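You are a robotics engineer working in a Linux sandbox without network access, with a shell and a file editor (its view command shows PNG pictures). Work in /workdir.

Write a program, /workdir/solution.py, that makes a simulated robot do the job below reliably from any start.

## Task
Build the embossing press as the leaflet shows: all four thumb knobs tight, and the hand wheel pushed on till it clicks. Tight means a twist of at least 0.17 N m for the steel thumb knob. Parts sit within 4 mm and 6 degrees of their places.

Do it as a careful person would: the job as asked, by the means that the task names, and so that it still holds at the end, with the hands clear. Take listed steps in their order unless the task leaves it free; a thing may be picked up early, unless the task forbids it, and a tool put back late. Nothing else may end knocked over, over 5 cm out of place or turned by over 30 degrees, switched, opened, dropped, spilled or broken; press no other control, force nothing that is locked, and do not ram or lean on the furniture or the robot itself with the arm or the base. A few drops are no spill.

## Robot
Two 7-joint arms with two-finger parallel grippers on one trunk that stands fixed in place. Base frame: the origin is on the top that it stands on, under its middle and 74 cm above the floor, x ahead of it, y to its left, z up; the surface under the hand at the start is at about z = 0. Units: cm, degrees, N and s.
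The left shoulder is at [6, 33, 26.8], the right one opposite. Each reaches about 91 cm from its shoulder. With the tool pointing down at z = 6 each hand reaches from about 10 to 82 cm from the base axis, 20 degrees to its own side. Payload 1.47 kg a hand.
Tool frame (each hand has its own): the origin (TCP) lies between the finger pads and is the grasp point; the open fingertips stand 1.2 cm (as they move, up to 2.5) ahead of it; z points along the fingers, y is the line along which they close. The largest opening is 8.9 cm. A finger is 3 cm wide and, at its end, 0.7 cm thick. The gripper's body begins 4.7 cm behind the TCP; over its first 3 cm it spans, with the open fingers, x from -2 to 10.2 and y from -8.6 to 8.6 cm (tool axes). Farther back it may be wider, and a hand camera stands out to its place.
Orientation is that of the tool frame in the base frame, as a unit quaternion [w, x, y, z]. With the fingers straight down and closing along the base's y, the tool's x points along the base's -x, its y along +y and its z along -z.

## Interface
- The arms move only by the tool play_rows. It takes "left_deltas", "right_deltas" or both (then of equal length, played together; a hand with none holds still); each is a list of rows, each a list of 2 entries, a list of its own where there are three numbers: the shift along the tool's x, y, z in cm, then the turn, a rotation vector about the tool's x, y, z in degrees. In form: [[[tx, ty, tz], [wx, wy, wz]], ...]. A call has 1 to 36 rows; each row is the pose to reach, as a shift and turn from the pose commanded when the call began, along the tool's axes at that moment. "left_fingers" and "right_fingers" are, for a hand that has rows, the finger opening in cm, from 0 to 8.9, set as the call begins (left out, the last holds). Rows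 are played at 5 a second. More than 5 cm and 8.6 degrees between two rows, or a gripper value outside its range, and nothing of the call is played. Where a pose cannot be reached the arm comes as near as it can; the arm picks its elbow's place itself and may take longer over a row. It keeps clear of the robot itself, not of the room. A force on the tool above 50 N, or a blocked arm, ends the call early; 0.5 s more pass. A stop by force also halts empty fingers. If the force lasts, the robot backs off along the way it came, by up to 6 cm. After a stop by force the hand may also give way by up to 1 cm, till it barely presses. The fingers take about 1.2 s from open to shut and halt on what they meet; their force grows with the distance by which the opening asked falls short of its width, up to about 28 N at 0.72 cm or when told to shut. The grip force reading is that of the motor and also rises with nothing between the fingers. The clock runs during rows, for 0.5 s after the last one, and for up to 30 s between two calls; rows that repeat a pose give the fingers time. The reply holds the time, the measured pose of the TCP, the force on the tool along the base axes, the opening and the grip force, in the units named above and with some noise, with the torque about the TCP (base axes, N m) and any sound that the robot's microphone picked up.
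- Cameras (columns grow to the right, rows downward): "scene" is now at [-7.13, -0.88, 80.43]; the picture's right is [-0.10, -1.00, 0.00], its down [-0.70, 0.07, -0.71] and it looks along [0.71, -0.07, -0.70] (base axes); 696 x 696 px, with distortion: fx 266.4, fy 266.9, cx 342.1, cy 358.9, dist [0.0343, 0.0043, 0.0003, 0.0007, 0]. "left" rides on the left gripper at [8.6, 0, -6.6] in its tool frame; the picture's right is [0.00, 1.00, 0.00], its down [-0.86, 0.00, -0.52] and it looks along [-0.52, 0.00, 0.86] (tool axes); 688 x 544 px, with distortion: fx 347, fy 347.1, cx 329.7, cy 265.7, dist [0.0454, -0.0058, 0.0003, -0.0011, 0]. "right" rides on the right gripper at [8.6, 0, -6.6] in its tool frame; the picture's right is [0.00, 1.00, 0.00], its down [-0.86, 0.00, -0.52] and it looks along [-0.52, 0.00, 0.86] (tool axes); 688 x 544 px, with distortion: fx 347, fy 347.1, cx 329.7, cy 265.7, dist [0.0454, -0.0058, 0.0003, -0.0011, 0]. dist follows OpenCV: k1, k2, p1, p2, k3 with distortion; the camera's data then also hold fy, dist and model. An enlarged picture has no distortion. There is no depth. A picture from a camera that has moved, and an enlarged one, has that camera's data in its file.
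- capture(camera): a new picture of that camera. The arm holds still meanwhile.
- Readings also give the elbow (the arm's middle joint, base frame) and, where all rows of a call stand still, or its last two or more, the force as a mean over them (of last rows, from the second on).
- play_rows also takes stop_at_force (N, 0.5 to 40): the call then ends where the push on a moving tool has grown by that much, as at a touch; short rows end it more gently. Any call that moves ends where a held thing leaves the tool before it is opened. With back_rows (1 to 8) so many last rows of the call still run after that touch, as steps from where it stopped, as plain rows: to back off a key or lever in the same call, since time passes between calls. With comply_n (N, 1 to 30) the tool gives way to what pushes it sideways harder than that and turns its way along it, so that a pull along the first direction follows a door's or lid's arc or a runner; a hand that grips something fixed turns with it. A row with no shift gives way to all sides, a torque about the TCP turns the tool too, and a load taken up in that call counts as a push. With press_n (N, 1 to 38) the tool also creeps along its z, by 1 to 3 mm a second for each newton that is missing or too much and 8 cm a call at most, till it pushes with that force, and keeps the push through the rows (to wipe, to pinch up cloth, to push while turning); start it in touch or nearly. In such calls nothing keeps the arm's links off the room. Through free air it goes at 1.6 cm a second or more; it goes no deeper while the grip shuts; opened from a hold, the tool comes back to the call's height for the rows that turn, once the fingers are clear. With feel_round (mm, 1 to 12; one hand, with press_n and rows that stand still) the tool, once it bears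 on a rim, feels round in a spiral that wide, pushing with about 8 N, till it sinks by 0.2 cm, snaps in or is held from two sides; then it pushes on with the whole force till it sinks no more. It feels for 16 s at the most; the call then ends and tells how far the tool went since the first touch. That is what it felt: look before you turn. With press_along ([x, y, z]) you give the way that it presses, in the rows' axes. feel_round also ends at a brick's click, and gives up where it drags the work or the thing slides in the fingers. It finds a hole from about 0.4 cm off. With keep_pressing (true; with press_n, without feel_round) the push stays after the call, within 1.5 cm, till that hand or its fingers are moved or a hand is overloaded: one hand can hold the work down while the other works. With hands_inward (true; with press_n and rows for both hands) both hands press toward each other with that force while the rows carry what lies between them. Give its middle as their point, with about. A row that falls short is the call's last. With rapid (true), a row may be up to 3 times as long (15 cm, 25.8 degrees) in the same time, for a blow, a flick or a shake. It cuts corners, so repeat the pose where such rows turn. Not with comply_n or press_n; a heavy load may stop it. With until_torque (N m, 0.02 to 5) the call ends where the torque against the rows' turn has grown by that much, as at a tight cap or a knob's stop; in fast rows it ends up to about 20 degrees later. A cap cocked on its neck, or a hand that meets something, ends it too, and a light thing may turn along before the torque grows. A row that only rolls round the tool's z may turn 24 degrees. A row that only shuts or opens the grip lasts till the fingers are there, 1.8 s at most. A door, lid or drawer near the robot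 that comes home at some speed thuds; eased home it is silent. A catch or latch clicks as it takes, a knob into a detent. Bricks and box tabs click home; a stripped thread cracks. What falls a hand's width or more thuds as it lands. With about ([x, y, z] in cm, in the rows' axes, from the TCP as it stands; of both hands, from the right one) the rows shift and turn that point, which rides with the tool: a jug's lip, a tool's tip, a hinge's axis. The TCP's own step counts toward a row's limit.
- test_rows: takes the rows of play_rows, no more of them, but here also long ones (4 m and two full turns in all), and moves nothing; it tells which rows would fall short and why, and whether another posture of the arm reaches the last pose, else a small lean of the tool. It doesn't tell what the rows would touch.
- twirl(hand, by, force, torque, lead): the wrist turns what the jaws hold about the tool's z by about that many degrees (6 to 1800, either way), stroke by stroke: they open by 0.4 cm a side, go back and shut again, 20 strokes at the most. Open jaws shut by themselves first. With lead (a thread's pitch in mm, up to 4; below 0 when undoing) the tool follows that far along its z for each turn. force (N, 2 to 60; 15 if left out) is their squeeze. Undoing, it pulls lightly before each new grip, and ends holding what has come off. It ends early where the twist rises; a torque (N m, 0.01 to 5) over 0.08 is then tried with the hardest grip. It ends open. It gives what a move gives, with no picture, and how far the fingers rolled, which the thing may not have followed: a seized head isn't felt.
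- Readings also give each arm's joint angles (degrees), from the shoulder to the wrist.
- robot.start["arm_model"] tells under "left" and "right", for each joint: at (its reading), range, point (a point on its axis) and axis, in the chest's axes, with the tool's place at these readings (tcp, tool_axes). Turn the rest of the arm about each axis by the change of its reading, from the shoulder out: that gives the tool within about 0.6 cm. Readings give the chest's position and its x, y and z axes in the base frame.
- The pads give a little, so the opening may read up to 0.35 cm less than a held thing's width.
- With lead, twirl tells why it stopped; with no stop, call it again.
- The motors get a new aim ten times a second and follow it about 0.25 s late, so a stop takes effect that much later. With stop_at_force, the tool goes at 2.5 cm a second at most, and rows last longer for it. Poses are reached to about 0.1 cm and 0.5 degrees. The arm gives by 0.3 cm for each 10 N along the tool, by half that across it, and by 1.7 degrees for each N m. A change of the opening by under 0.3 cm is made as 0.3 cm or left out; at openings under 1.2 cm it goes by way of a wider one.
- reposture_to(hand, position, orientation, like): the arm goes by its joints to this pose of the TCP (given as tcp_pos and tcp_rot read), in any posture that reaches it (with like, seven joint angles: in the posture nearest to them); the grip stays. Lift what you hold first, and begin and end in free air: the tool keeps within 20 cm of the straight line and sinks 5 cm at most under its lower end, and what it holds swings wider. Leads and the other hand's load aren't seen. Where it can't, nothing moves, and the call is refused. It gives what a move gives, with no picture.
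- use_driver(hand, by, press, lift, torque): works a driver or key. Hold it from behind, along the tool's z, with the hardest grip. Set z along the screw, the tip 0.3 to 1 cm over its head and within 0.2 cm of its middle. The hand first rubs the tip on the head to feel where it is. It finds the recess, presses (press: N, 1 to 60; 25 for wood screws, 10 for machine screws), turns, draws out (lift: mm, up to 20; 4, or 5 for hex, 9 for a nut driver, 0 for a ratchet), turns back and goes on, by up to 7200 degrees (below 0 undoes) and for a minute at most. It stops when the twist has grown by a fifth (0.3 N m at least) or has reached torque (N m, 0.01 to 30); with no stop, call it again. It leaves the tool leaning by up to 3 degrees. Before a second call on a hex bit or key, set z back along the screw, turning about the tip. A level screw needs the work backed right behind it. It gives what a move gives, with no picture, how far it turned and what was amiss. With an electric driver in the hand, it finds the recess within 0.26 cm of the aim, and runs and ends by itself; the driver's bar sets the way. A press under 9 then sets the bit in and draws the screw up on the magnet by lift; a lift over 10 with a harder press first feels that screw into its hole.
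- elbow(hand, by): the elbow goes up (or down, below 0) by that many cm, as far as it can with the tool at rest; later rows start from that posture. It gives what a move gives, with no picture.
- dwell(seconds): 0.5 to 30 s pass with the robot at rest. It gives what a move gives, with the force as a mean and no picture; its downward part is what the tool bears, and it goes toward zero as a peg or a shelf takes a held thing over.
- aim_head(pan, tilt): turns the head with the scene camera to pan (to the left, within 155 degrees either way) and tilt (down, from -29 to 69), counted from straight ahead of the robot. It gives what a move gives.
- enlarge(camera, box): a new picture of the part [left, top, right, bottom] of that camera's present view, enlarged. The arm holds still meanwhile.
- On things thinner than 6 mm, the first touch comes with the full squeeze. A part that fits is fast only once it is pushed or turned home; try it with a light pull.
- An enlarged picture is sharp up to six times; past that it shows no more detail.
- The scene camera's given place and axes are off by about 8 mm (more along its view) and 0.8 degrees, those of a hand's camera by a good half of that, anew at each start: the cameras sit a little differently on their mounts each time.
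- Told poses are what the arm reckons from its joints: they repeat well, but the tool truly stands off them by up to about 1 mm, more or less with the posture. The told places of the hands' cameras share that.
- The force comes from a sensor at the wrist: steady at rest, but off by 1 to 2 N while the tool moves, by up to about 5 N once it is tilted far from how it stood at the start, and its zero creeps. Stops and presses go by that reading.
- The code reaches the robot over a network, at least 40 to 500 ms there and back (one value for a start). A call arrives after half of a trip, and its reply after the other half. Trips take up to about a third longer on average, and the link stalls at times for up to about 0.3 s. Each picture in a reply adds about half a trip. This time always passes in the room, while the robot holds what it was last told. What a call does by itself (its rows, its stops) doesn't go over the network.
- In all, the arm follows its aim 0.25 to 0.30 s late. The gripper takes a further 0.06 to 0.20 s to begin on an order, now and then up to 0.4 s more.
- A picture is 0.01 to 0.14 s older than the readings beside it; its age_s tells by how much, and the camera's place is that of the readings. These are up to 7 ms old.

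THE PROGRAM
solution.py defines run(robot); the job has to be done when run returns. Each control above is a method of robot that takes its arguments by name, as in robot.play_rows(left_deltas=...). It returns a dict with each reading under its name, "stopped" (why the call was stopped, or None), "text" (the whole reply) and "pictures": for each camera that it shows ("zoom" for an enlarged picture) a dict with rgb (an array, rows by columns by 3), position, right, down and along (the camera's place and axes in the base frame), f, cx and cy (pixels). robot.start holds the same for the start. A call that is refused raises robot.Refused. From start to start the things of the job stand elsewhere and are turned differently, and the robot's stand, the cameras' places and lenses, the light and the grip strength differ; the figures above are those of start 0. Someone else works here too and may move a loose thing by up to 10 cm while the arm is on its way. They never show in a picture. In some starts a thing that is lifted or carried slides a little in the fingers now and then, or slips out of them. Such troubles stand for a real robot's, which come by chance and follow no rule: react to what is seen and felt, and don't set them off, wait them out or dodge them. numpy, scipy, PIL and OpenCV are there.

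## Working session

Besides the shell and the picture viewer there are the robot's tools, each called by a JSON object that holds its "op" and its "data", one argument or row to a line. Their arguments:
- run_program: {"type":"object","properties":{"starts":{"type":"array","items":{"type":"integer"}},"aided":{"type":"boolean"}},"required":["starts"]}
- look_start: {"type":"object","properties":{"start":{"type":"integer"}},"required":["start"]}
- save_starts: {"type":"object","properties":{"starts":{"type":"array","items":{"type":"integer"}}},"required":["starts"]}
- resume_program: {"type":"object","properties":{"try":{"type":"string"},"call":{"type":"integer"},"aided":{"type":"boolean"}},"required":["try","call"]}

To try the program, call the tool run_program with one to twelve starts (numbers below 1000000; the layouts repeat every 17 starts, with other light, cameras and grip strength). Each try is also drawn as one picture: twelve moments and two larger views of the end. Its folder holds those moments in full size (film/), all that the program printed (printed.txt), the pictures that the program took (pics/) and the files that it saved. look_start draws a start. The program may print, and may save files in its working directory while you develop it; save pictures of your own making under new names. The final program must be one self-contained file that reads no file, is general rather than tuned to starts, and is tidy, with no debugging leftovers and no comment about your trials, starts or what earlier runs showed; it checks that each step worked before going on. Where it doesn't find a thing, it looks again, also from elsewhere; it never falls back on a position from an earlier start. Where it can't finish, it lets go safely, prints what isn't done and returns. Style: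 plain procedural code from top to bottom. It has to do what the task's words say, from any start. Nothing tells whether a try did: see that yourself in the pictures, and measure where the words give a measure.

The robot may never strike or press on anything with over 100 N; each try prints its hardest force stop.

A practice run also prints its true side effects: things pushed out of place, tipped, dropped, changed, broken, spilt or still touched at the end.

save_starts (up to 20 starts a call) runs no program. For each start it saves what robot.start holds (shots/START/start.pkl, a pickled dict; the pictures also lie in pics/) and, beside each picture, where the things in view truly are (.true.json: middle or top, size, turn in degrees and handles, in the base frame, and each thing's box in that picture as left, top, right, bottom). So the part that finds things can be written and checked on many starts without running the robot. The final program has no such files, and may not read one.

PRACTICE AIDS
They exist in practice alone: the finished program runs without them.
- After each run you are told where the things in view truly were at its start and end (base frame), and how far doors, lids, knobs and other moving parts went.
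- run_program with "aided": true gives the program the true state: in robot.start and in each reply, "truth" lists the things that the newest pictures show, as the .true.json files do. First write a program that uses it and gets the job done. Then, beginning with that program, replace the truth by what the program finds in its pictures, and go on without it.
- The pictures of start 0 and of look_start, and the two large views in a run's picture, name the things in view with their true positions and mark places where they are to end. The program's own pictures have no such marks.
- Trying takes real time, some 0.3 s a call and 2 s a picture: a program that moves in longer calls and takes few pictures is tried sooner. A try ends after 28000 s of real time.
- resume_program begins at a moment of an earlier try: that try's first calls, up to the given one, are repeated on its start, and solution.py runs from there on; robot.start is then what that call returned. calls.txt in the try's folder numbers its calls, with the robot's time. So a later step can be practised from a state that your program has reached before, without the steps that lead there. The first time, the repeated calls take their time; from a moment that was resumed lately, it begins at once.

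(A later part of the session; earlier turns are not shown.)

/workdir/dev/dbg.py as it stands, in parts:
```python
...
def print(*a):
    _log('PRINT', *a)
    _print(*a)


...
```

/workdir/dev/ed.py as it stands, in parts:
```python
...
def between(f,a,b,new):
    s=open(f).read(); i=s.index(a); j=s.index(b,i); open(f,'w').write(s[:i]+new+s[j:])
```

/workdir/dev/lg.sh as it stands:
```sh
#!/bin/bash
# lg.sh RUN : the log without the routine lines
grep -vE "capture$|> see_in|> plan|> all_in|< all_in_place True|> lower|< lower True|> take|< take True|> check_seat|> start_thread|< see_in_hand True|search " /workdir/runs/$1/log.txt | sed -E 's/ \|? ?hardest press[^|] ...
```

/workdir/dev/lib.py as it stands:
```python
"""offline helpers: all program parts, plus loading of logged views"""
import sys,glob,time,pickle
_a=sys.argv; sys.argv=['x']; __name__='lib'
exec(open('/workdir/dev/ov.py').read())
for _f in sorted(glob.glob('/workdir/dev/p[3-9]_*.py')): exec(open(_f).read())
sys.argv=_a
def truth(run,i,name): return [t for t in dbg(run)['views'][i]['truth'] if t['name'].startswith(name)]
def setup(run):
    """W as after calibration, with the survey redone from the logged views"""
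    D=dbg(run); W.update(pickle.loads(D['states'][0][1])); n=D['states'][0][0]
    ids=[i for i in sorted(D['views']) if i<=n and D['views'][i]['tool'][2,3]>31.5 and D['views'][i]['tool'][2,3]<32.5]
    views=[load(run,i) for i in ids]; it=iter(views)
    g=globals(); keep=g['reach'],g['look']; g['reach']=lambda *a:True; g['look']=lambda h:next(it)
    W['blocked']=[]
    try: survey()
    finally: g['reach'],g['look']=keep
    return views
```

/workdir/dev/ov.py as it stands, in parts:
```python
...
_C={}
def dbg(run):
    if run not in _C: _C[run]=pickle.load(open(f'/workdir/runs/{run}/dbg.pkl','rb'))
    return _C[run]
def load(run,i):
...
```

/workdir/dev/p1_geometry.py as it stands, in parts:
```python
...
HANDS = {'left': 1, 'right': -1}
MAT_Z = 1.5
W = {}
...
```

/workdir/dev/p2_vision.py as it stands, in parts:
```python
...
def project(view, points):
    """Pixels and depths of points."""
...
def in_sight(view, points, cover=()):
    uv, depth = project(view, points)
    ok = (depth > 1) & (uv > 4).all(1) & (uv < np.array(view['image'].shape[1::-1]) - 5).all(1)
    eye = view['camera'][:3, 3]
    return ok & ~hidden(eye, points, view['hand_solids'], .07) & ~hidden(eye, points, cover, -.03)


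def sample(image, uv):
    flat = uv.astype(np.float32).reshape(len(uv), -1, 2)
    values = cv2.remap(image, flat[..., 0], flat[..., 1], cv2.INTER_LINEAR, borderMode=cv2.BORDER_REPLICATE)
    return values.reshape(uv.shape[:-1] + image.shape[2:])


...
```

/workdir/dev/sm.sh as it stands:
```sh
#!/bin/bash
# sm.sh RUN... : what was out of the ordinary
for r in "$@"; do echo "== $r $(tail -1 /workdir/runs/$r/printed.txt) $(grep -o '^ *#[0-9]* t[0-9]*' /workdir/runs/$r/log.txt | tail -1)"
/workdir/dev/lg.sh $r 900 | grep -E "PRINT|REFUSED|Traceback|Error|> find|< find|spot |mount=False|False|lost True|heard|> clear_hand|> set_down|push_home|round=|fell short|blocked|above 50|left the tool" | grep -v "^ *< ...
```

```bash
cd /workdir/dev; W=150 ./sm.sh 019_start68 019_start69 019_start70 019_start71 019_start72 019_start73 019_start74 019_start75 019_start76 019_start78 019_start80 | grep -v "heard" | sed 's/  */ /g' | head -150
```

```text
== 019_start68 calls 509 real 3032 cpu 118 #509 t1452
 #229 t415 r deltas=5 -> [41.47 -4.64 17.18] F[0.2 -1. -0.2] e[-0.08 -0.02 -0.02] | : the held thing left the tool
 PRINT pressure block: the part slipped out of the fingers
 > clear_hand pressure block
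 < clear_hand None lost True seat None
> find pressure block STATE 231
 spot [234, 236, 238, 240, 242] pressure block share 0.89 [43.4 -14.44 1.59] r[0.19 2.87 -176.51] cpu 85
 spot [244, 246, 248, 250, 252] pressure block share 0.90 [43.41 -14.41 1.64] r[-0. 2.34 -176.62] cpu 88
< find seat None [43.41 -14.42 1.5] r[-0. -0. -176.63] tilt 0 err[0.01 -0.02 -0.] tilt 0
 #270 t495 r n=6 deltas=3 round=2 along=[0.0, 0.0, 1.0] -> [41.54 -4.56 12.61] F[0.9 -0.2 1.6] e[-0.02 0.2 -1.6] : [-0.06, 0.14, -1.62] | : it sank an
 #272 t502 r n=6 deltas=3 round=2 along=[0.0, 0.0, 1.0] -> [41.47 -4.48 10.78] F[0.1 -0.8 1.2] e[-0.07 0.24 -1.82] : [-0.09, 0.1, -1.79] | : it sank a
 #306 t555 l force=12 deltas=5 -> [36.03 25.43 8.49] F[-0.2 -0.2 -0.3] e[0.02 0. 0.07] | : the held thing left the tool
 PRINT bridge: the part slipped out of the fingers
 > clear_hand bridge
 < clear_hand None lost True seat None
> find bridge STATE 308
 spot [313, 315, 317, 319] bridge share 0.87 [36. 25.47 1.59] r[-0.1 0.02 0.39] cpu 107
< find seat None [36. 25.47 1.5] r[0. 0. 0.39] tilt 0 err[-0. -0.03 0.] tilt 0
 < start_thread None lost False seat None
 < start_thread None lost False seat None
 < start_thread None lost False seat None
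 < check_seat None lost True seat None
> find thumb knob STATE 423
 spot [426, 428, 430, 432, 434] thumb knob share 0.82 [38.86 10.93 10.77] r[-0.15 0.5 -7.82] cpu 115
< find seat (-2.6, 7.8, 8) [38.86 10.93 10.77] r[-0.15 0.5 -7.82] tilt 1 err[-0.04 -0.06 0.12] tilt 0
 < start_thread None lost False seat None
 REFUSED reposture_to a move was refused: it found no way there; nothing moved
PRINT The press is built.
== 019_start69 calls 449 real 2696 cpu 59 #449 t1290
 #235 t398 r n=6 deltas=3 round=2 along=[0.0, 0.0, 1.0] -> [41.46 -14.72 10.82] F[-0.6 0. 0.1] e[-0.06 -0.1 -1.82] : [-0.09, -0.05, -1.83] | : it sank
 < start_thread None lost False seat None
 < start_thread None lost False seat None
 < start_thread None lost False seat None
 < check_seat None lost True seat None
> find thumb knob STATE 365
 spot [368, 370, 372, 374, 376] thumb knob share 0.83 [38.93 0.89 10.8] r[-0.21 -0.03 6.55] cpu 55
< find seat (-2.6, 7.8, 8) [38.93 0.89 10.8] r[-0.21 -0.03 6.55] tilt 0 err[0.03 -0.1 0.15] tilt 0
 < start_thread None lost False seat None
PRINT The press is built.
== 019_start70 calls 526 real 2961 cpu 154 #526 t1449
 < take False lost False seat None
> find tall block STATE 180
 spot [184, 186, 188, 190, 192] tall block share 0.88 [54.21 20.52 1.6] r[-0.06 -0.02 -158.35] cpu 58
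< find seat None [54.21 20.52 1.5] r[-0. -0. -158.35] tilt 0 err[-0.09 0.02 0.] tilt 0
 < plan pressure block mount=False right w2.2 wide 3.6 tilt 0 held [0. -0. 2.8] r[-180. -0. 0.] cpu 62
 < take False lost False seat None
> find pressure block STATE 239
 spot [243, 245, 247, 249, 251] pressure block share 0.51 [28.27 -8.06 1.99] r[97.25 88.35 58.08] cpu 96
 spot [253, 255, 257, 259, 261] pressure block share 0.50 [25.96 -6.3 1.46] r[30.19 -52.1 -79.9] cpu 125
 spot [263, 265, 267, 269, 271] pressure block share 0.90 [55.03 -28.56 1.67] r[0.48 -0.64 179.81] cpu 137
 spot [273, 275, 277, 279, 281] pressure block share 0.81 [55. -28.61 1.61] r[0.06 1.42 -179.93] cpu 140
< find seat None [55. -28.62 1.5] r[-0. -0. -179.93] tilt 0 err[-0. -0.12 0.] tilt 0
 < start_thread None lost False seat None
 #392 t826 l n=6 deltas=3 round=2 along=[-0.0, 0.0, 1.0] -> [44.06 -4.65 14.44] F[0.1 -2.5 0.3] e[0.01 -0.19 -0.68] : [-0.06, -0.15, -0.69] | : it san
 < start_thread None lost False seat None
 < start_thread None lost False seat None
 < check_seat None lost True seat None
> find thumb knob STATE 430
 spot [433, 435, 437, 439, 441] thumb knob share 0.80 [38.77 11.07 10.83] r[-0.03 1.35 179.87] cpu 149
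< find seat (-2.6, 7.8, 8) [38.77 11.07 10.83] r[-0.03 1.35 179.87] tilt 1 err[-0.13 0.08 0.18] tilt 0
 < start_thread None lost False seat None
 < check_seat None lost True seat None
> find thumb knob STATE 468
 spot [471, 473, 475, 477, 479] thumb knob share 0.78 [43.92 11.13 10.83] r[0.17 0.97 -71.6] cpu 152
< find seat (2.6, 7.8, 8) [43.92 11.13 10.83] r[0.17 0.97 -71.6] tilt 1 err[-0.17 0.12 0.18] tilt 0
 REFUSED reposture_to a move was refused: it found no way there; nothing moved
PRINT The press is built.
== 019_start71 calls 491 real 2964 cpu 64 #491 t1401
 < check_seat None lost True seat None
> find steel roller STATE 105
 spot [109, 111, 113, 115, 117] steel roller share 0.82 [41.69 3.34 4.73] r[-90.62 -0.03 -0.09] cpu 42
< find seat (0, 0, 1.97) [41.69 3.34 4.73] r[-90.62 -0.03 -0.09] tilt 91 err[0.09 -0.02 0.04] tilt 90
 #245 t422 r n=6 deltas=3 round=2 along=[-0.0, 0.0, 1.0] -> [41.64 -4.78 10.8] F[-1.2 -0.5 0.3] e[0.05 -0.18 -3.44] : [-0.01, -0.23, -3.44] | : it san
 #269 t462 l n=6 deltas=3 round=2 along=[0.0, -0.0, 1.0] -> [41.62 11.06 10.8] F[-0.3 -0.3 0.2] e[0.06 0.14 -1.84] : [0.03, 0.11, -1.82] | : it sank a
 < start_thread None lost False seat None
 < check_seat None lost True seat None
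> find thumb knob STATE 321
 spot [325, 327, 329, 331, 333] thumb knob share 0.84 [38.98 -4.68 10.82] r[-1.19 -0.11 -57.08] cpu 54
< find seat (-2.6, -7.8, 8) [38.98 -4.68 10.82] r[-1.19 -0.11 -57.08] tilt 1 err[0.09 -0.07 0.17] tilt 0
 < start_thread None lost False seat None
 #382 t926 l n=6 deltas=3 round=2 along=[-0.02, -0.0, 1.0] -> [38.95 10.91 14.45] F[-0.5 0. 0.3] e[0.01 0.14 -0.62] : [-0.01, 0.02, -0.01] | : it sank
 < start_thread None lost False seat None
 < check_seat None lost True seat None
> find thumb knob STATE 392
 spot [395, 397, 399, 401, 403] thumb knob share 0.79 [38.88 10.93 10.79] r[-0.15 -0.08 -93.73] cpu 59
< find seat (-2.6, 7.8, 8) [38.88 10.93 10.79] r[-0.15 -0.08 -93.73] tilt 0 err[-0.02 -0.07 0.14] tilt 0
 #422 t1134 l n=6 deltas=3 round=2 along=[-0.02, -0.0, 1.0] -> [44.16 10.83 14.55] F[-0.4 -0.5 0.9] e[0. 0.12 -0.62] : [-0.05, 0.17, -0.64] | : it san
 < start_thread None lost False seat None
 < check_seat None lost True seat None
> find thumb knob STATE 432
 spot [435, 437, 439, 441, 443] thumb knob share 0.85 [44.04 10.95 10.79] r[-0.28 0.44 4.76] cpu 62
< find seat (2.6, 7.8, 8) [44.04 10.95 10.79] r[-0.28 0.44 4.76] tilt 1 err[-0.05 -0.05 0.14] tilt 0
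 #464 t1357 r n=6 deltas=3 round=2 along=[-0.0, -0.0, 1.0] -> [41.42 -7.96 10.93] F[-0.5 0. -0.2] e[-0.15 -0.33 -1.38] : [-0.13, -0.28, 0.03] | : it s
PRINT The press is built.
== 019_start72 calls 473 real 3506 cpu 73 #473 t1582
 #127 t302 l n=6 deltas=3 round=2 along=[-0.01, 0.0, 1.0] -> [36.93 -6.73 7.61] F[-1. -2. 5.5] e[-0.11 0.14 -1.37] : [-0.12, 0.17, -0.01]
 #193 t446 l n=6 deltas=3 round=2 along=[-0.0, -0.0, 1.0] -> [41.55 1.05 9.71] F[-4. 1.5 9.7] e[0.01 0.08 -0.62] : [-0.01, 0.08, -0.02]
 #238 t536 r n=6 deltas=3 round=2 along=[0.0, -0.0, 1.0] -> [41.48 -14.69 12.62] F[-0.1 0.5 0.] e[0.01 -0.1 -1.59] : [-0.04, -0.02, -1.52] | : it sank
 #240 t543 r n=6 deltas=3 round=2 along=[0.0, -0.0, 1.0] -> [41.44 -14.77 10.76] F[-0.3 0.2 0.7] e[-0.04 -0.17 -1.84] : [-0.08, -0.1, -1.83] | : it sa
 < take False lost False seat None
> find bridge STATE 270
 spot [274, 276, 278, 280, 282] bridge share 0.83 [39.01 19.82 1.58] r[-0.27 -0.21 179.02] cpu 63
< find seat None [39. 19.82 1.5] r[0. 0. 179.02] tilt 0 err[0. 0.02 -0.] tilt 0
 #301 t676 l n=6 deltas=3 round=2 along=[0.0, -0.0, 1.0] -> [41.69 -6.93 13.88] F[-0.8 0.1 0.] e[0.07 -0.01 -0.66] : [-0.01, 0.04, -0.65] | : it sank 
 < start_thread None lost False seat None
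 < start_thread None lost False seat None
 < start_thread None lost False seat None
 < start_thread None lost False seat None
 < check_seat None lost True seat None
> find thumb knob STATE 415
 spot [418, 420, 422, 424, 426] thumb knob share 0.88 [44.06 1. 10.81] r[-0.4 0.14 -121.88] cpu 72
< find seat (2.6, 7.8, 8) [44.06 1. 10.81] r[-0.4 0.14 -121.88] tilt 0 err[-0.03 0. 0.16] tilt 0
PRINT The press is built.
== 019_start73 calls 475 real 2834 cpu 63 #475 t1365
 #233 t407 r n=6 deltas=3 round=2 along=[0.0, 0.0, 1.0] -> [41.5 -14.56 10.8] F[0.2 -0.1 0.7] e[0.03 -0.09 -1.85] : [-0.02, -0.05, -1.84] | : it sank 
 < start_thread None lost False seat None
 < check_seat None lost True seat None
> find thumb knob STATE 308
 spot [312, 314, 316, 318, 320] thumb knob share 0.81 [38.83 -14.55 10.82] r[0.4 -1.03 -172.34] cpu 53
< find seat (-2.6, -7.8, 8) [38.83 -14.55 10.82] r[0.4 -1.03 -172.34] tilt 1 err[-0.08 0.06 0.17] tilt 0
 < start_thread None lost False seat None
 < check_seat None lost True seat None
> find thumb knob STATE 350
 spot [353, 355, 357, 359, 361] thumb knob share 0.80 [44.04 -14.55 10.81] r[-0.55 0.05 168.68] cpu 57
< find seat (2.6, -7.8, 8) [44.04 -14.55 10.81] r[-0.55 0.05 168.68] tilt 0 err[-0.07 0.05 0.16] tilt 0
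 < start_thread None lost False seat None
 < check_seat None lost True seat None
> find thumb knob STATE 389
 spot [392, 394, 396, 398, 400] thumb knob share 0.79 [38.9 1.03 10.79] r[0.39 1.1 65.37] cpu 60
< find seat (-2.6, 7.8, 8) [38.9 1.03 10.79] r[0.39 1.1 65.37] tilt 1 err[0.02 0.03 0.14] tilt 0
 < start_thread None lost False seat None
PRINT The press is built.
== 019_start74 calls 467 real 3085 cpu 59 #467 t1433
 #234 t438 r n=6 deltas=3 round=2 along=[0.0, -0.0, 1.0] -> [41.46 -4.72 11.44] F[0.1 -0.4 -0.8] e[-0.06 -0.14 -2.81] : [-0.15, -0.1, -2.78] | : it sa
 #236 t458 r n=6 deltas=3 round=2 along=[-0.0, -0.0, 1.0] -> [41.5 -4.78 10.79] F[-1.4 0. 5.6] e[-0.01 -0.16 -0.59] : [-0.06, -0.08, -0.03]
 #260 t502 l n=6 deltas=3 round=2 along=[0.0, 0.0, 1.0] -> [41.54 11.2 10.84] F[-0.5 -0.2 0.8] e[0.06 0.15 -1.83] : [-0.02, 0.13, -1.81] | : it sank a
 < start_thread None lost False seat None
 < check_seat None lost True seat None
> find thumb knob STATE 312
 spot [316, 318, 320, 322, 324] thumb knob share 0.86 [38.9 -4.69 10.85] r[-0.45 0.38 -2.98] cpu 51
< find seat (-2.6, -7.8, 8) [38.9 -4.69 10.85] r[-0.45 0.38 -2.98] tilt 1 err[0.01 -0.08 0.2] tilt 0
 < start_thread None lost False seat None
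 < check_seat None lost True seat None
> find thumb knob STATE 354
 spot [357, 359, 361, 363, 365] thumb knob share 0.83 [44.1 -4.69 10.82] r[0.45 0.82 175.75] cpu 55
< find seat (2.6, -7.8, 8) [44.1 -4.69 10.82] r[0.45 0.82 175.75] tilt 1 err[0.01 -0.08 0.17] tilt 0
 < start_thread None lost False seat None
 #411 t1193 l n=6 deltas=3 round=2 along=[-0.04, 0.01, 1.0] -> [44.14 11.02 14.51] F[-0.5 -0.7 0.7] e[-0.01 -0.06 -0.69] : [-0.05, -0.04, -0.69] | : i
 < start_thread None lost False seat None
PRINT The press is built.
```

```bash
cd /workdir/dev; grep -E "^ *#" ../runs/019_start77/log.txt | head -52 | cut -c1-170 | grep -v "l " | head -30; ls ../runs/019_start77/pics | head -30 | tr '\n' ' '; cat ov.py | head -50
```

```text
#4 t13 r reposture_to position=[51.0, -26.0, 34.0] like=[12.0, -12.63, -2.09, 114.63, -2.34, 68.15, 10.6] orientation=[-0.0, 1.0, -0.0, 0.09] -> [ 51.05 -26.04  34.  ] re
#5 t15 r  deltas=3 fingers=8.9 -> [ 51.05 -26.    34.  ] rel[  0.2 -10.1   0.1] F[ 0.4  0.  -0.3] M[0.01 0.05 0.  ] w8.88 g0.0 j[ 11 -13  -1 115  -2  68  10] el[  5. -33.
#6 r capture
  #7 t17 r reposture_to position=[51.0, -20.47, 32.0] like=[16.88, -10.09, 0.0, 115.35, -3.19, 65.2, 17.98] orientation=[-0.0, 1.0, -0.0, 0.09] -> [ 51.03 -20.45  31.98] 
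  #21 t47 r reposture_to position=[41.31, 5.69, 21.49] like=[42.98, 2.27, -0.0, 121.3, 20.94, 44.45, 29.48] orientation=[-0.17, 0.98, -0.0, -0.0] -> [41.21  5.71 21.37] r
  #22 r capture
  #23 t51 r reposture_to position=[41.31, 12.53, 20.7] like=[52.21, 21.39, 0.0, 92.53, 0.0, 66.08, 142.21] orientation=[0.0, -0.71, 0.71, 0.0] -> [41.34 12.55 20.65] rel[
  #24 r capture
  #25 t54 r reposture_to position=[46.27, 12.53, 20.0] like=[44.09, 40.28, 0.0, 63.31, 11.07, 88.09, 42.58] orientation=[0.0, 0.99, -0.0, -0.14] -> [46.29 12.57 19.94] re
  #26 r capture
  #27 t56 r  deltas=2 -> [46.23 12.52 22.01] rel[ 0.1 15.9 -0.1] F[ 0.2 -0.2 -0.1] M[ 0.03  0.04 -0.02] w8.88 g0.0 j[43 40  1 60 10 91 44] el[ 22. -17.  46.] e[-0.04 -0.0
  #28 t59 r reposture_to position=[41.31, 12.53, 20.7] like=[52.21, 21.4, 0.0, 92.52, 0.0, 66.08, -37.79] orientation=[0.0, 0.71, 0.71, 0.0] -> [41.31 12.52 20.71] rel[-0
  #29 r capture
  #30 t63 r reposture_to position=[35.13, 12.53, 21.72] like=[62.94, 8.29, -0.0, 111.86, -20.1, 53.18, 74.13] orientation=[-0.0, 0.99, -0.0, 0.16] -> [35.14 12.54 21.7 ] 
  #31 r capture
  #32 t66 r reposture_to position=[41.31, 17.05, 28.31] like=[57.08, 40.85, -0.0, 48.46, -5.48, 99.07, 56.61] orientation=[0.09, 1.0, -0.0, 0.0] -> [41.28 16.99 28.29] re
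  #33 r capture
  #34 t77 r reposture_to position=[51.0, -20.47, 32.0] like=[16.88, -10.09, 0.0, 115.35, -3.19, 65.2, 17.98] orientation=[-0.0, 1.0, -0.0, 0.09] -> [ 50.95 -20.52  32.03]
  #39 t86 r reposture_to position=[51.0, -9.47, 32.0] like=[29.69, -1.61, -0.0, 106.11, -5.37, 66.88, 31.43] orientation=[-0.0, 1.0, -0.0, 0.09] -> [50.99 -9.56 32.06] re
  #40 t88 r  fingers=8.9 deltas=2 -> [50.95 -9.45 31.95] rel[ -0. -10.   0.] F[0.2 0.2 0.3] M[-0.02  0.05 -0.01] w8.88 g0.1 j[ 22  -2   7 106  -5  67  31] el[ 10. -31.  5
  #41 r capture
  #42 t100 r reposture_to position=[51.0, -20.47, 32.0] like=[16.88, -10.09, 0.0, 115.35, -3.19, 65.2, 17.98] orientation=[-0.0, 1.0, -0.0, 0.09] -> [ 50.97 -20.39  32.05
  #50 t134 r reposture_to position=[45.0, -18.47, 32.0] like=[22.39, -19.74, -0.0, 124.24, -4.14, 66.3, 23.75] orientation=[-0.0, 1.0, -0.0, 0.09] -> [ 45.04 -18.47  31.9
  #51 t135 r  fingers=8.9 deltas=2 -> [ 45.04 -18.47  31.97] rel[ -0. -10.   0.] F[-0.2  0.2  0.5] M[-0.02 -0.01  0.  ] w8.88 g0.0 j[ 22 -20   0 124  -4  66  24] el[  2. 
  #52 r capture
000_left.json 000_left.png 000_right.json 000_right.png 000_scene.json 000_scene.png 004_left.json 004_left.png 008_right.json 008_right.png 012_left.json 012_left.png 014_left.json 014_left.png 017_left.json 017_left.png 019_left.json 019_left.png 022_left.json 022_left.png 024_left.json 024_left.png 028_right.json 028_right.png 031_right.json 031_right.png 033_right.json 033_right.png 037_right.json 037_right.png """ov.py RUN cols [crop] ids... : overlays of logged fits on the pictures of those calls"""
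import sys,pickle,glob,os
from PIL import Image
_d='/workdir/dev/'
exec(open(_d+'p1_geometry.py').read()+open(_d+'p2_vision.py').read())
np.set_printoptions(precision=2,suppress=True,linewidth=200)
def draw(view,items,up=1):
    im=cv2.resize(np.clip((view['image']/16)**2,0,255).astype(np.uint8),None,fx=up,fy=up,interpolation=cv2.INTER_CUBIC)
    for k,T in items:
        p,t=outline(KIT[k],apply(inv(T),view['camera'][:3,3])); p=apply(T,p); p=p[in_sight(view,p)] if len(p) else p
        for u in (project(view,p)[0]+.5)*up-.5: cv2.circle(im,(int(round(u[0]*16)),int(round(u[1]*16))),12,(255,255,0) if k!='base' else (255,80,80),-1,cv2.LINE_AA,4)
    return im
_C={}
def dbg(run):
    if run not in _C: _C[run]=pickle.load(open(f'/workdir/runs/{run}/dbg.pkl','rb'))
    return _C[run]
def load(run,i):
    D=dbg(run); v=D['views'][i]
    fs=sorted(glob.glob(f'/workdir/runs/{run}/pics/*_{v["hand"]}.png')+glob.glob(f'/workdir/runs/{run}/pics/*_zoom.png'))
    import json
    def same(f):
        j=json.load(open(f[:-4]+'.json')); return norm(np.array(j['position'])-v['picture']['position'])<.005 and abs(j['f']-v['picture']['f'])<.1 and abs(j.get('age_s',0)-v['picture'].get('age_s',0))<1e-4
    f=min([f for f in fs if same(f)],key=lambda f:abs(int(os.path.basename(f).split('_')[0])-i))
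    W.setdefault('mount',{})[v['hand']]=v['mount']; W.setdefault('mat',{})
    o=make_view(dict(v['picture'],rgb=np.array(Image.open(f).convert('RGB'))),v['hand'],v['tool'],v['width']); o['id']=i
    return o
def state(run,n):
    W.update(pickle.loads([s for s in dbg(run)['states'] if s[0]<=n][-1][1]))
def sheet(ims,cols,out='/workdir/v/a.png'):
    ims=list(ims)+[0*ims[0]]*(-len(ims)%cols)
    cv2.imwrite(out,np.vstack([np.hstack(ims[i:i+cols]) for i in range(0,len(ims),cols)])[...,::-1])
if __name__=='__main__':
    run,cols=sys.argv[1],int(sys.argv[2]); a=sys.argv[3:]; ims=[]
    crop='crop' in a; raw='raw' in a
    for i in [int(x) for x in a if x.isdigit()]:
        v=load(run,i); best={}
        for ids,k,T,s in dbg(run)['fits']:
            if i in ids and s>=best.get(k,(0,0))[1]: best[k]=(T,s)
        im=draw(v,[] if raw else [(k,T) for k,(T,s) in best.items()],2 if crop else 1)
        if crop: im=im[400:944,316:1004].copy()
        cv2.putText(im,f'{i} '+' '.join(f'{k} {s:.2f}' for k,(T,s) in best.items()),(5,20),0,.6,(255,255,255),2); ims.append(im)
    sheet(ims,cols)
```

```bash
cd /workdir/dev; python3 ov.py 019_start77 3 raw 6 22 37 41 45 52
```

```text
(no output)
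```

View /workdir/v/a.png

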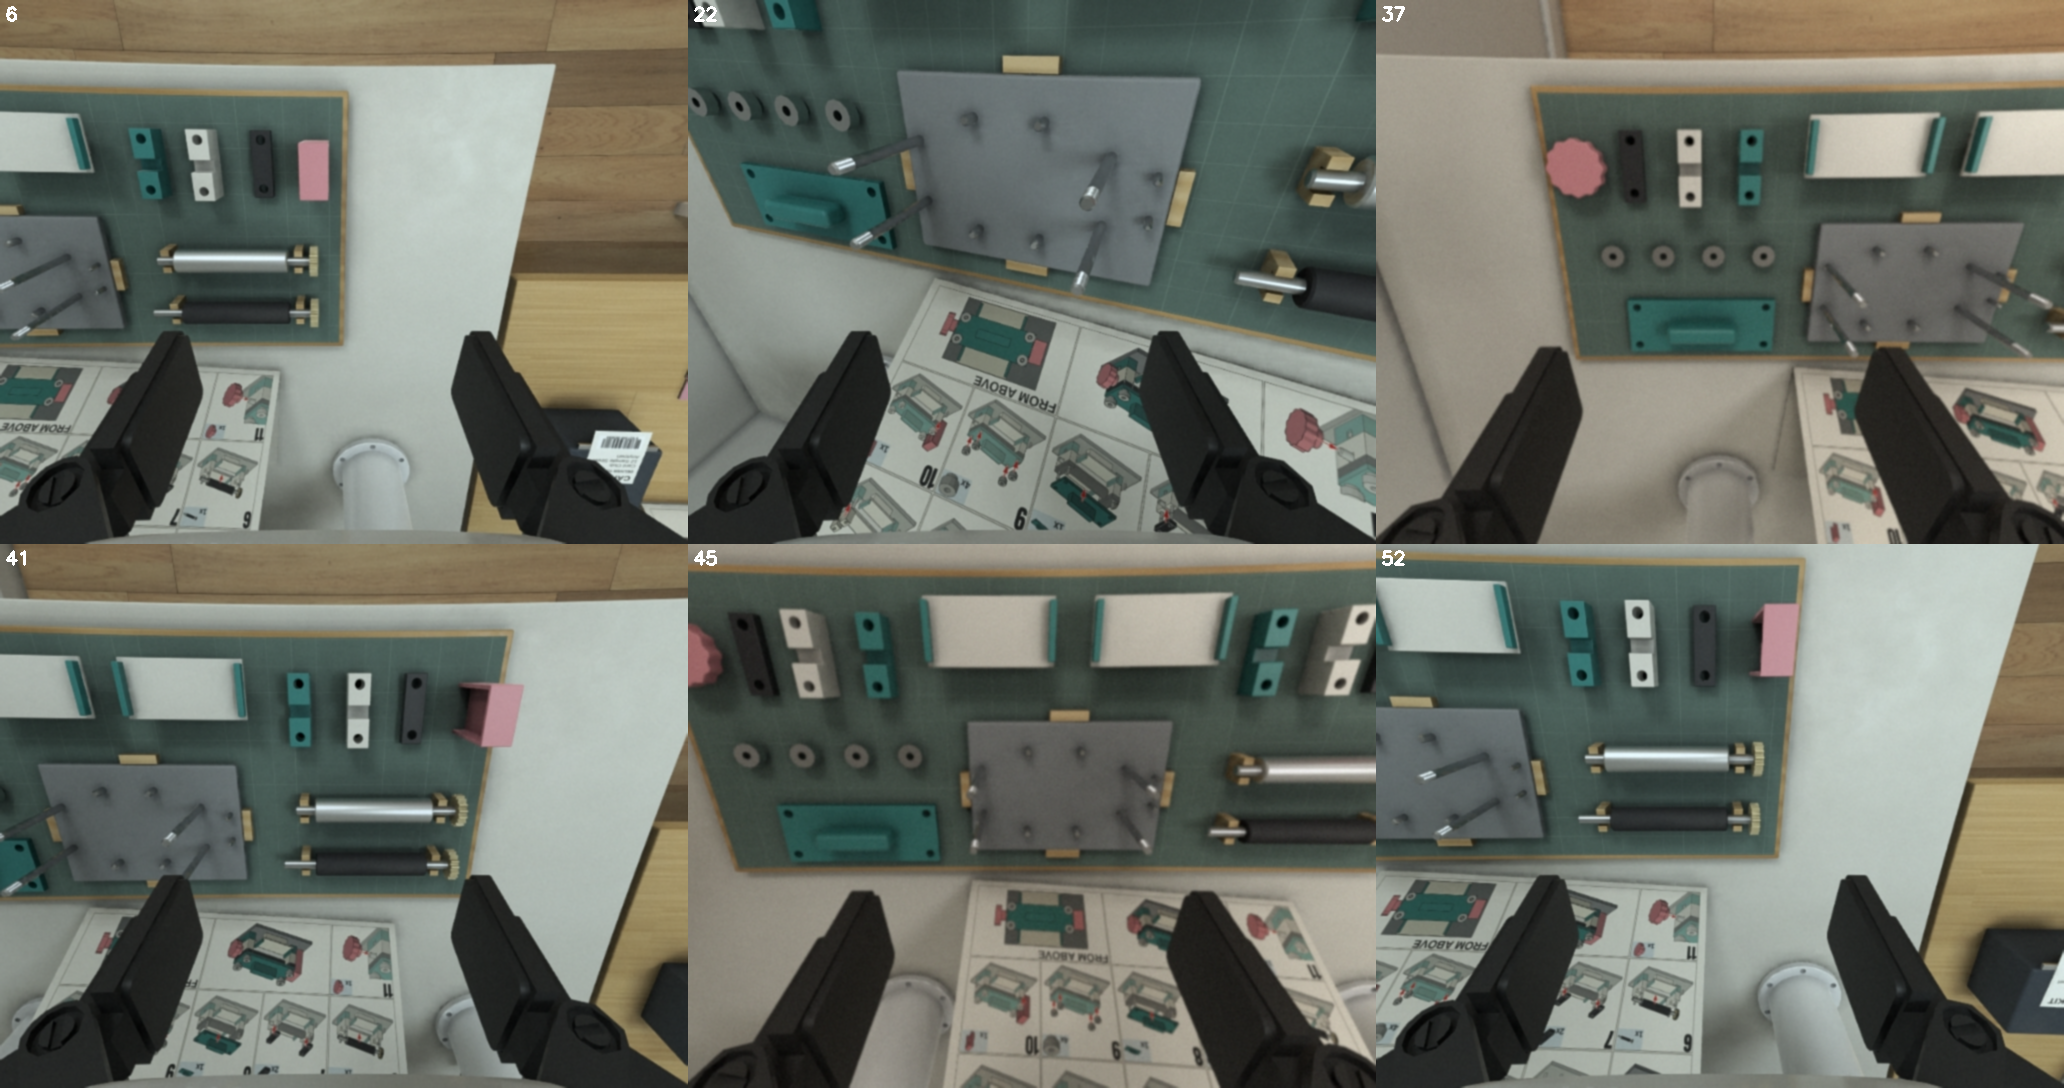

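```bash
cd /workdir/dev; cat > c4.py <<'E'
exec(open('/workdir/dev/lib.py').read())
import os
for run in sorted(os.listdir('/workdir/runs')):
    if run<'015': continue
    D=dbg(run); w=pickle.loads(D['states'][-1][1]); print(run,{h:np.round(v,2) for h,v in w['mat'].items()},round(w['middle']),{h:np.round(v[[2,6]],2) for h,v in w['mount'].items()}); _C.clear()
E
python3 c4.py | cut -c1-200
```

```text
015_start17 {'left': array([-0.07, -0.15,  4.57], dtype=float32), 'right': array([-0.11, -0.12,  4.61], dtype=float32)} 3 {'left': array([-0.44, -0.38]), 'right': array([-1.  , -0.38])}
015_start18 {'left': array([-0.19, -0.  ,  4.53], dtype=float32), 'right': array([-0.21,  0.01,  4.47], dtype=float32)} -6 {'left': array([0., 0.]), 'right': array([0., 0.])}
015_start22 {'left': array([-0.15, -0.09,  4.44], dtype=float32), 'right': array([-0.17, -0.08,  4.43], dtype=float32)} -7 {'left': array([-0.66, -0.57]), 'right': array([ 1.15, -0.37])}
015_start26 {'left': array([-0.19, -0.05,  4.64], dtype=float32), 'right': array([-0.18, -0.03,  4.47], dtype=float32)} 13 {'left': array([ 0.87, -0.37]), 'right': array([ 0.01, -0.35])}
015_start29 {'left': array([-0.11, -0.09,  4.36], dtype=float32), 'right': array([-0.14, -0.08,  4.42], dtype=float32)} 14 {'left': array([ 0.14, -0.45]), 'right': array([-0.66, -0.59])}
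015_start30 {'left': array([-0.16, -0.1 ,  4.4 ], dtype=float32), 'right': array([-0.17, -0.06,  4.42], dtype=float32)} 3 {'left': array([ 0.82, -0.39]), 'right': array([ 0.38, -0.29])}
016_start34 {'left': array([-0.18, -0.06,  4.37], dtype=float32), 'right': array([-0.17, -0.08,  4.32], dtype=float32)} 2 {'left': array([-1.68, -0.48]), 'right': array([-0.54, -0.29])}
016_start35 {'left': array([-0.16, -0.08,  4.6 ], dtype=float32), 'right': array([-0.17, -0.08,  4.67], dtype=float32)} -7 {'left': array([ 0.42, -0.35]), 'right': array([-0.25, -0.19])}
016_start36 {'left': array([-0.18,  0.  ,  4.5 ], dtype=float32), 'right': array([-0.17,  0.  ,  4.66], dtype=float32)} 3 {'left': array([ 0.19, -0.48]), 'right': array([-0.61, -0.6 ])}
016_start38 {'left': array([-0.18, -0.09,  4.46], dtype=float32), 'right': array([-0.15, -0.09,  4.61], dtype=float32)} -7 {'left': array([ 0.85, -0.33]), 'right': array([-0.87, -0.28])}
016_start43 {'left': array([-0.22, -0.02,  4.46], dtype=float32), 'right': array([-0.18, -0.04,  4.55], dtype=float32)} 13 {'left': array([ 0.91, -0.43]), 'right': array([-0.29, -0.22])}
016_start46 {'left': array([-0.2 , -0.05,  4.41], dtype=float32), 'right': array([-0.13, -0.08,  4.39], dtype=float32)} 13 {'left': array([-1.29, -0.49]), 'right': array([ 0.68, -0.28])}
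017_start22 {'left': array([-0.15, -0.09,  4.44], dtype=float32), 'right': array([-0.17, -0.08,  4.43], dtype=float32)} -7 {'left': array([-0.66, -0.51]), 'right': array([ 1.16, -0.34])}
017_start26 {'left': array([-0.19, -0.05,  4.64], dtype=float32), 'right': array([-0.18, -0.03,  4.47], dtype=float32)} 13 {'left': array([ 0.89, -0.38]), 'right': array([-0.01, -0.29])}
017_start30 {'left': array([-0.16, -0.1 ,  4.4 ], dtype=float32), 'right': array([-0.17, -0.06,  4.42], dtype=float32)} 3 {'left': array([ 0.82, -0.4 ]), 'right': array([ 0.36, -0.21])}
017_start46 {'left': array([-0.2 , -0.05,  4.41], dtype=float32), 'right': array([-0.13, -0.08,  4.39], dtype=float32)} 13 {'left': array([-1.28, -0.56]), 'right': array([ 0.67, -0.25])}
018_start51 {'left': array([-0.17, -0.07,  4.4 ], dtype=float32), 'right': array([-0.15, -0.09,  4.49], dtype=float32)} 2 {'left': array([ 0.62, -0.43]), 'right': array([ 0.28, -0.29])}
018_start52 {'left': array([-0.14, -0.08,  4.48], dtype=float32), 'right': array([-0.18, -0.05,  4.57], dtype=float32)} -7 {'left': array([-0.54, -0.56]), 'right': array([-0.33, -0.32])}
018_start55 {'left': array([-0.14, -0.16,  4.49], dtype=float32), 'right': array([-0.12, -0.15,  4.52], dtype=float32)} -7 {'left': array([-1.24, -0.53]), 'right': array([-0.85, -0.25])}
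018_start60 {'left': array([-0.18, -0.09,  4.5 ], dtype=float32), 'right': array([-0.18, -0.01,  4.5 ], dtype=float32)} 13 {'left': array([-0.68, -0.48]), 'right': array([-1.14, -0.47])}
018_start63 {'left': array([-0.21,  0.  ,  4.48], dtype=float32), 'right': array([-0.17,  0.02,  4.33], dtype=float32)} 13 {'left': array([-0.34, -0.43]), 'right': array([-0.74, -0.28])}
018_start66 {'left': array([-0.15, -0.11,  4.53], dtype=float32), 'right': array([-0.18, -0.05,  4.59], dtype=float32)} -6 {'left': array([ 0.08, -0.41]), 'right': array([ 0.53, -0.28])}
019_start68 {'left': array([-0.1 , -0.08,  4.53], dtype=float32), 'right': array([-0.06, -0.15,  4.66], dtype=float32)} 3 {'left': array([-0.59, -0.45]), 'right': array([ 0.22, -0.14])}
019_start69 {'left': array([-0.12, -0.11,  4.44], dtype=float32), 'right': array([-0.1 , -0.1 ,  4.55], dtype=float32)} -7 {'left': array([-0.76, -0.61]), 'right': array([-0.02, -0.28])}
019_start70 {'left': array([-0.11, -0.1 ,  4.45], dtype=float32), 'right': array([-0.18, -0.05,  4.76], dtype=float32)} 3 {'left': array([-0.48, -0.51]), 'right': array([-0.73, -0.48])}
019_start71 {'left': array([-0.12, -0.04,  4.5 ], dtype=float32), 'right': array([-0.15, -0.05,  4.58], dtype=float32)} 3 {'left': array([-0.69, -0.46]), 'right': array([ 0.3 , -0.19])}
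019_start72 {'left': array([-0.1 , -0.1 ,  4.53], dtype=float32), 'right': array([-0.14, -0.07,  4.59], dtype=float32)} -7 {'left': array([ 0.46, -0.51]), 'right': array([ 0.26, -0.22])}
019_start73 {'left': array([-0.12, -0.09,  4.54], dtype=float32), 'right': array([-0.2 , -0.02,  4.49], dtype=float32)} -6 {'left': array([-0.14, -0.46]), 'right': array([-0.06, -0.37])}
019_start74 {'left': array([-0.16, -0.05,  4.31], dtype=float32), 'right': array([-0.08, -0.09,  4.39], dtype=float32)} 4 {'left': array([-0.48, -0.35]), 'right': array([ 0.6 , -0.12])}
019_start75 {'left': array([-0.2 , -0.01,  4.61], dtype=float32), 'right': array([-0.17, -0.01,  4.57], dtype=float32)} 3 {'left': array([ 0.09, -0.54]), 'right': array([-0.5 , -0.27])}
019_start76 {'left': array([-0.22, -0.03,  4.39], dtype=float32), 'right': array([-0.18, -0.03,  4.6 ], dtype=float32)} -6 {'left': array([-0.65, -0.61]), 'right': array([-0.05, -0.22])}
019_start77 {'left': array([-0.14, -0.11,  4.37], dtype=float32), 'right': array([-0.14, -0.06,  4.45], dtype=float32)} 13 {'left': array([ 0.11, -0.42]), 'right': array([-0.97, -0.32])}
019_start78 {'left': array([-0.14, -0.11,  4.61], dtype=float32), 'right': array([-0.21, -0.02,  4.51], dtype=float32)} -7 {'left': array([-0.71, -0.6 ]), 'right': array([-0.29, -0.37])}
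019_start80 {'left': array([-0.14, -0.06,  4.9 ], dtype=float32), 'right': array([-0.13, -0.11,  4.51], dtype=float32)} 13 {'left': array([ 0.7, -0.3]), 'right': array([-0.54, -0.29])}
```

```bash
cd /workdir/dev; cat > c5.py <<'E'
exec(open('/workdir/dev/lib.py').read())
import os
def lg(v):
    r,g,b=2*np.log(cv2.GaussianBlur(v['image'],(0,0),.6).transpose(2,0,1)/16+.1); return np.dstack([r-g,b-g,g])
for run in sys.argv[1:]:
    D=dbg(run); w=pickle.loads(D['states'][-1][1]); W.update(w)
    for h in HANDS:
        ids=[i for i in sorted(D['views']) if D['views'][i]['hand']==h]
        print(run,h,np.round(w['mat'][h],2))
        for i in ids[:9]+ids[9::12]:
            v=load(run,i); P=np.array([(x,y,MAT_Z) for x in np.arange(32,61,1.) for y in w['middle']+np.arange(-39,37,1.)])
            P=P[in_sight(v,P)]
            if len(P)<30: continue
            c=sample(lg(v),project(v,P)[0]); 
            H,e1,e2=np.histogram2d(c[:,0],c[:,1],bins=[np.arange(-.6,.2,.02),np.arange(-.4,.4,.02)]); H=cv2.GaussianBlur(H,(0,0),1); a,b=np.unravel_index(H.argmax(),H.shape)
            m=(abs(c[:,0]-e1[a]-.01)<.04)&(abs(c[:,1]-e2[b]-.01)<.05)
            print('   ',i,np.median(c[m],0).round(2),round(m.mean(),2),end=';')
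        print()
E
python3 c5.py 019_start77 019_start68 019_start74 019_start80| cut -c1-700
```

```text
019_start77 left [-0.14 -0.11  4.37]
    3 [-0.15 -0.11  4.33] 0.46;    9 [-0.14 -0.11  4.47] 0.44;    11 [-0.15 -0.12  4.22] 0.37;    13 [ 0.01 -0.04  4.51] 0.4;    15 [-0.15 -0.12  4.25] 0.45;    17 [-0.15 -0.12  4.3 ] 0.49;    19 [-0.15 -0.12  4.2 ] 0.5;    37 [-0.14 -0.11  4.4 ] 0.45;    45 [-0.15 -0.12  4.27] 0.48;    48 [-0.15 -0.12  4.36] 0.47;    182 [-0.15 -0.11  4.42] 0.41;
019_start77 right [-0.14 -0.06  4.45]
    6 [-0.23 -0.06  4.4 ] 0.52;    22 [-0.24 -0.07  4.44] 0.5;    24 [-0.24 -0.07  4.41] 0.43;    26 [-0.24 -0.07  4.41] 0.44;    29 [-0.24 -0.06  4.46] 0.45;    31 [-0.24 -0.06  4.49] 0.51;    33 [-0.24 -0.06  4.39] 0.5;    41 [-0.24 -0.06  4.35] 0.5;    52 [-0.23 -0.06  4.43] 0.53;    54 [-0.24 -0.07  4.33] 0.43;    78 [-0.09  0.01  4.75] 0.38;    102 [-0.24 -0.06  4.43] 0.63;    138 [-0.24 -0.06  4.43] 0.42;    173 [-0.23 -0.07  4.33] 0.63;
019_start68 left [-0.1  -0.08  4.53]
    3 [-0.1  -0.08  4.52] 0.49;    9 [-0.09 -0.08  4.47] 0.47;    11 [-0.1  -0.09  4.26] 0.42;    13 [-0.09 -0.08  4.41] 0.41;    16 [-0.09 -0.08  4.45] 0.42;    18 [-0.1  -0.08  4.39] 0.5;    20 [-0.1  -0.08  4.44] 0.5;    37 [-0.1  -0.08  4.42] 0.48;    45 [-0.1  -0.08  4.35] 0.48;    71 [-0.1  -0.08  4.39] 0.37;    189 [-0.1  -0.09  4.39] 0.37;    317 [-0.1  -0.08  4.48] 0.66;    370 [-0.1  -0.09  4.42] 0.76;    430 [-0.1  -0.09  4.43] 0.49;    507 [-0.09 -0.08  4.66] 0.45;
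019_start68 right [-0.06 -0.15  4.66]
    6 [-0.06 -0.15  4.65] 0.47;    23 [-0.06 -0.15  4.52] 0.45;    25 [-0.06 -0.15  4.46] 0.43;    27 [ 0.08 -0.07  4.91] 0.39;    29 [-0.06 -0.14  4.64] 0.42;    31 [-0.06 -0.15  4.55] 0.48;    33 [-0.06 -0.15  4.63] 0.49;    41 [-0.06 -0.15  4.67] 0.46;    49 [-0.06 -0.15  4.63] 0.38;    52 [-0.06 -0.14  4.69] 0.42;    148 [ 0.11 -0.12  5.03] 0.46;    222 [-0.06 -0.15  4.64] 0.77;    255 [-0.06 -0.15  4.82] 0.49;
019_start74 left [-0.16 -0.05  4.31]
    3 [-0.16 -0.05  4.3 ] 0.45;    9 [-0.16 -0.04  4.38] 0.46;    11 [-0.16 -0.05  4.21] 0.39;    13 [-0.    0.02  4.42] 0.4;    16 [-0.16 -0.04  4.36] 0.43;    18 [-0.16 -0.05  4.39] 0.5;    20 [-0.16 -0.05  4.32] 0.51;    37 [-0.16 -0.05  4.32] 0.46;    67 [-0.16 -0.05  4.28] 0.36;    70 [-0.16 -0.05  4.15] 0.34;    187 [-0.16 -0.05  4.32] 0.33;    287 [-0.16 -0.05  4.43] 0.64;    379 [-0.16 -0.05  4.5 ] 0.58;    465 [-0.15 -0.04  4.65] 0.44;
019_start74 right [-0.08 -0.09  4.39]
    6 [-0.08 -0.09  4.36] 0.46;    23 [-0.08 -0.09  4.4 ] 0.46;    25 [-0.08 -0.1   4.2 ] 0.39;    27 [ 0.06 -0.01  4.66] 0.39;    29 [-0.08 -0.09  4.44] 0.42;    31 [-0.09 -0.09  4.41] 0.49;    33 [-0.08 -0.09  4.44] 0.49;    41 [-0.08 -0.09  4.41] 0.46;    44 [-0.08 -0.09  4.48] 0.35;    47 [-0.08 -0.09  4.41] 0.39;    144 [ 0.09 -0.07  4.89] 0.42;    218 [-0.08 -0.09  4.46] 0.76;    361 [-0.08 -0.09  4.51] 0.56;
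019_start80 left [-0.14 -0.06  4.9 ]
    3 [-0.14 -0.06  4.87] 0.47;    9 [0.   0.01 5.08] 0.39;    11 [0.   0.01 5.06] 0.37;    13 [0.   0.01 5.  ] 0.44;    15 [0.   0.01 5.08] 0.41;    17 [-0.14 -0.06  4.91] 0.47;    19 [-0.14 -0.06  4.88] 0.47;    37 [-0.14 -0.06  4.96] 0.45;    67 [-0.14 -0.06  4.9 ] 0.42;    70 [-0.14 -0.06  4.74] 0.44;    189 [-0.15 -0.06  4.88] 0.31;    287 [-0.14 -0.06  5.01] 0.57;    377 [-0.14 -0.06  5.1 ] 0.59;    464 [-0.14 -0.06  5.26] 0.43;
019_start80 right [-0.13 -0.11  4.51]
    6 [-0.13 -0.11  4.48] 0.51;    22 [-0.14 -0.11  4.66] 0.46;    24 [-0.14 -0.11  4.48] 0.4;    26 [ 0.01 -0.03  4.89] 0.42;    29 [-0.13 -0.11  4.57] 0.43;    31 [-0.14 -0.11  4.61] 0.5;    33 [-0.14 -0.1   4.69] 0.5;    41 [-0.14 -0.11  4.52] 0.47;    44 [-0.14 -0.1   4.62] 0.42;    47 [-0.13 -0.1   4.48] 0.44;    145 [ 0.03 -0.08  5.07] 0.43;    220 [-0.14 -0.11  4.69] 0.84;    359 [-0.14 -0.11  4.86] 0.61;
```

```bash
cd /workdir/dev; python3 - <<'E'
exec(open('ed.py').read())
between('p2_vision.py','def colours(view):','        mat = (abs(red) < .04)','''def tints(view):
    """Per pixel, on a logarithmic scale: red and blue against green, and green."""
    r, g, b = 2 * np.log(cv2.GaussianBlur(view['image'], (0, 0), .6).transpose(2, 0, 1) / 16 + .1)
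    return np.dstack([r - g, b - g, g])


def guess_mat_tint(view):
    """The mat is the greenest of the large, middling bright things in the picture."""
    pixels = tints(view).reshape(-1, 3)
    red, _, g = pixels.T
    likely = (g > 3.7) & (g < np.percentile(g, 90) - .2) & (red < 0) & (red > -.36)
    return np.median(pixels[likely & (abs(red - np.percentile(red[likely], 20)) < .04)], 0)


def colours(view):
    """For each colour of the kit, how much each pixel shows it, judged against the green mat."""
    if 'colours' not in view:
        red, blue, g = tints(view).transpose(2, 0, 1)
        mat_red, mat_blue, level = W['mat'][view['hand']]
        red, blue = red - mat_red, blue - mat_blue
''')
E
sed -n '/^def tints/,/^def match_edges/p' p2_vision.py; cat ed.py
```

```text
def tints(view):
    """Per pixel, on a logarithmic scale: red and blue against green, and green."""
    r, g, b = 2 * np.log(cv2.GaussianBlur(view['image'], (0, 0), .6).transpose(2, 0, 1) / 16 + .1)
    return np.dstack([r - g, b - g, g])


def guess_mat_tint(view):
    """The mat is the greenest of the large, middling bright things in the picture."""
    pixels = tints(view).reshape(-1, 3)
    red, _, g = pixels.T
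    likely = (g > 3.7) & (g < np.percentile(g, 90) - .2) & (red < 0) & (red > -.36)
    return np.median(pixels[likely & (abs(red - np.percentile(red[likely], 20)) < .04)], 0)


def colours(view):
    """For each colour of the kit, how much each pixel shows it, judged against the green mat."""
    if 'colours' not in view:
        red, blue, g = tints(view).transpose(2, 0, 1)
        mat_red, mat_blue, level = W['mat'][view['hand']]
        red, blue = red - mat_red, blue - mat_blue
        mat = (abs(red) < .04) & (abs(blue) < .06) & (abs(g - level) < .7)
        light = g - (np.percentile(g[mat], 60) if mat.mean() > .03 else level)
        steel = ramp(red, .05, .11) * ramp(red, .36, .28) * ramp(blue, -.13, -.05)
        view['colours'] = dict(
            steel=steel, grey=steel * ramp(light, -.3, -.1), white=steel * ramp(light, 0, .3),
            black=steel * ramp(light, .1, -.15), teal=ramp(red, -.14, -.26), mat=mat,
            pink=ramp(red, .32, .42) * ramp(blue, -.06, .02), wood=ramp(red, .12, .2) * ramp(blue, -.06, -.14))
    return view['colours']


def match_edges(view, model, T, reach, cover=()):
def sub(f,a,b):
    s=open(f).read(); assert s.count(a)==1,(f,a,s.count(a)); open(f,'w').write(s.replace(a,b))
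def between(f,a,b,new):
    s=open(f).read(); i=s.index(a); j=s.index(b,i); open(f,'w').write(s[:i]+new+s[j:])
```

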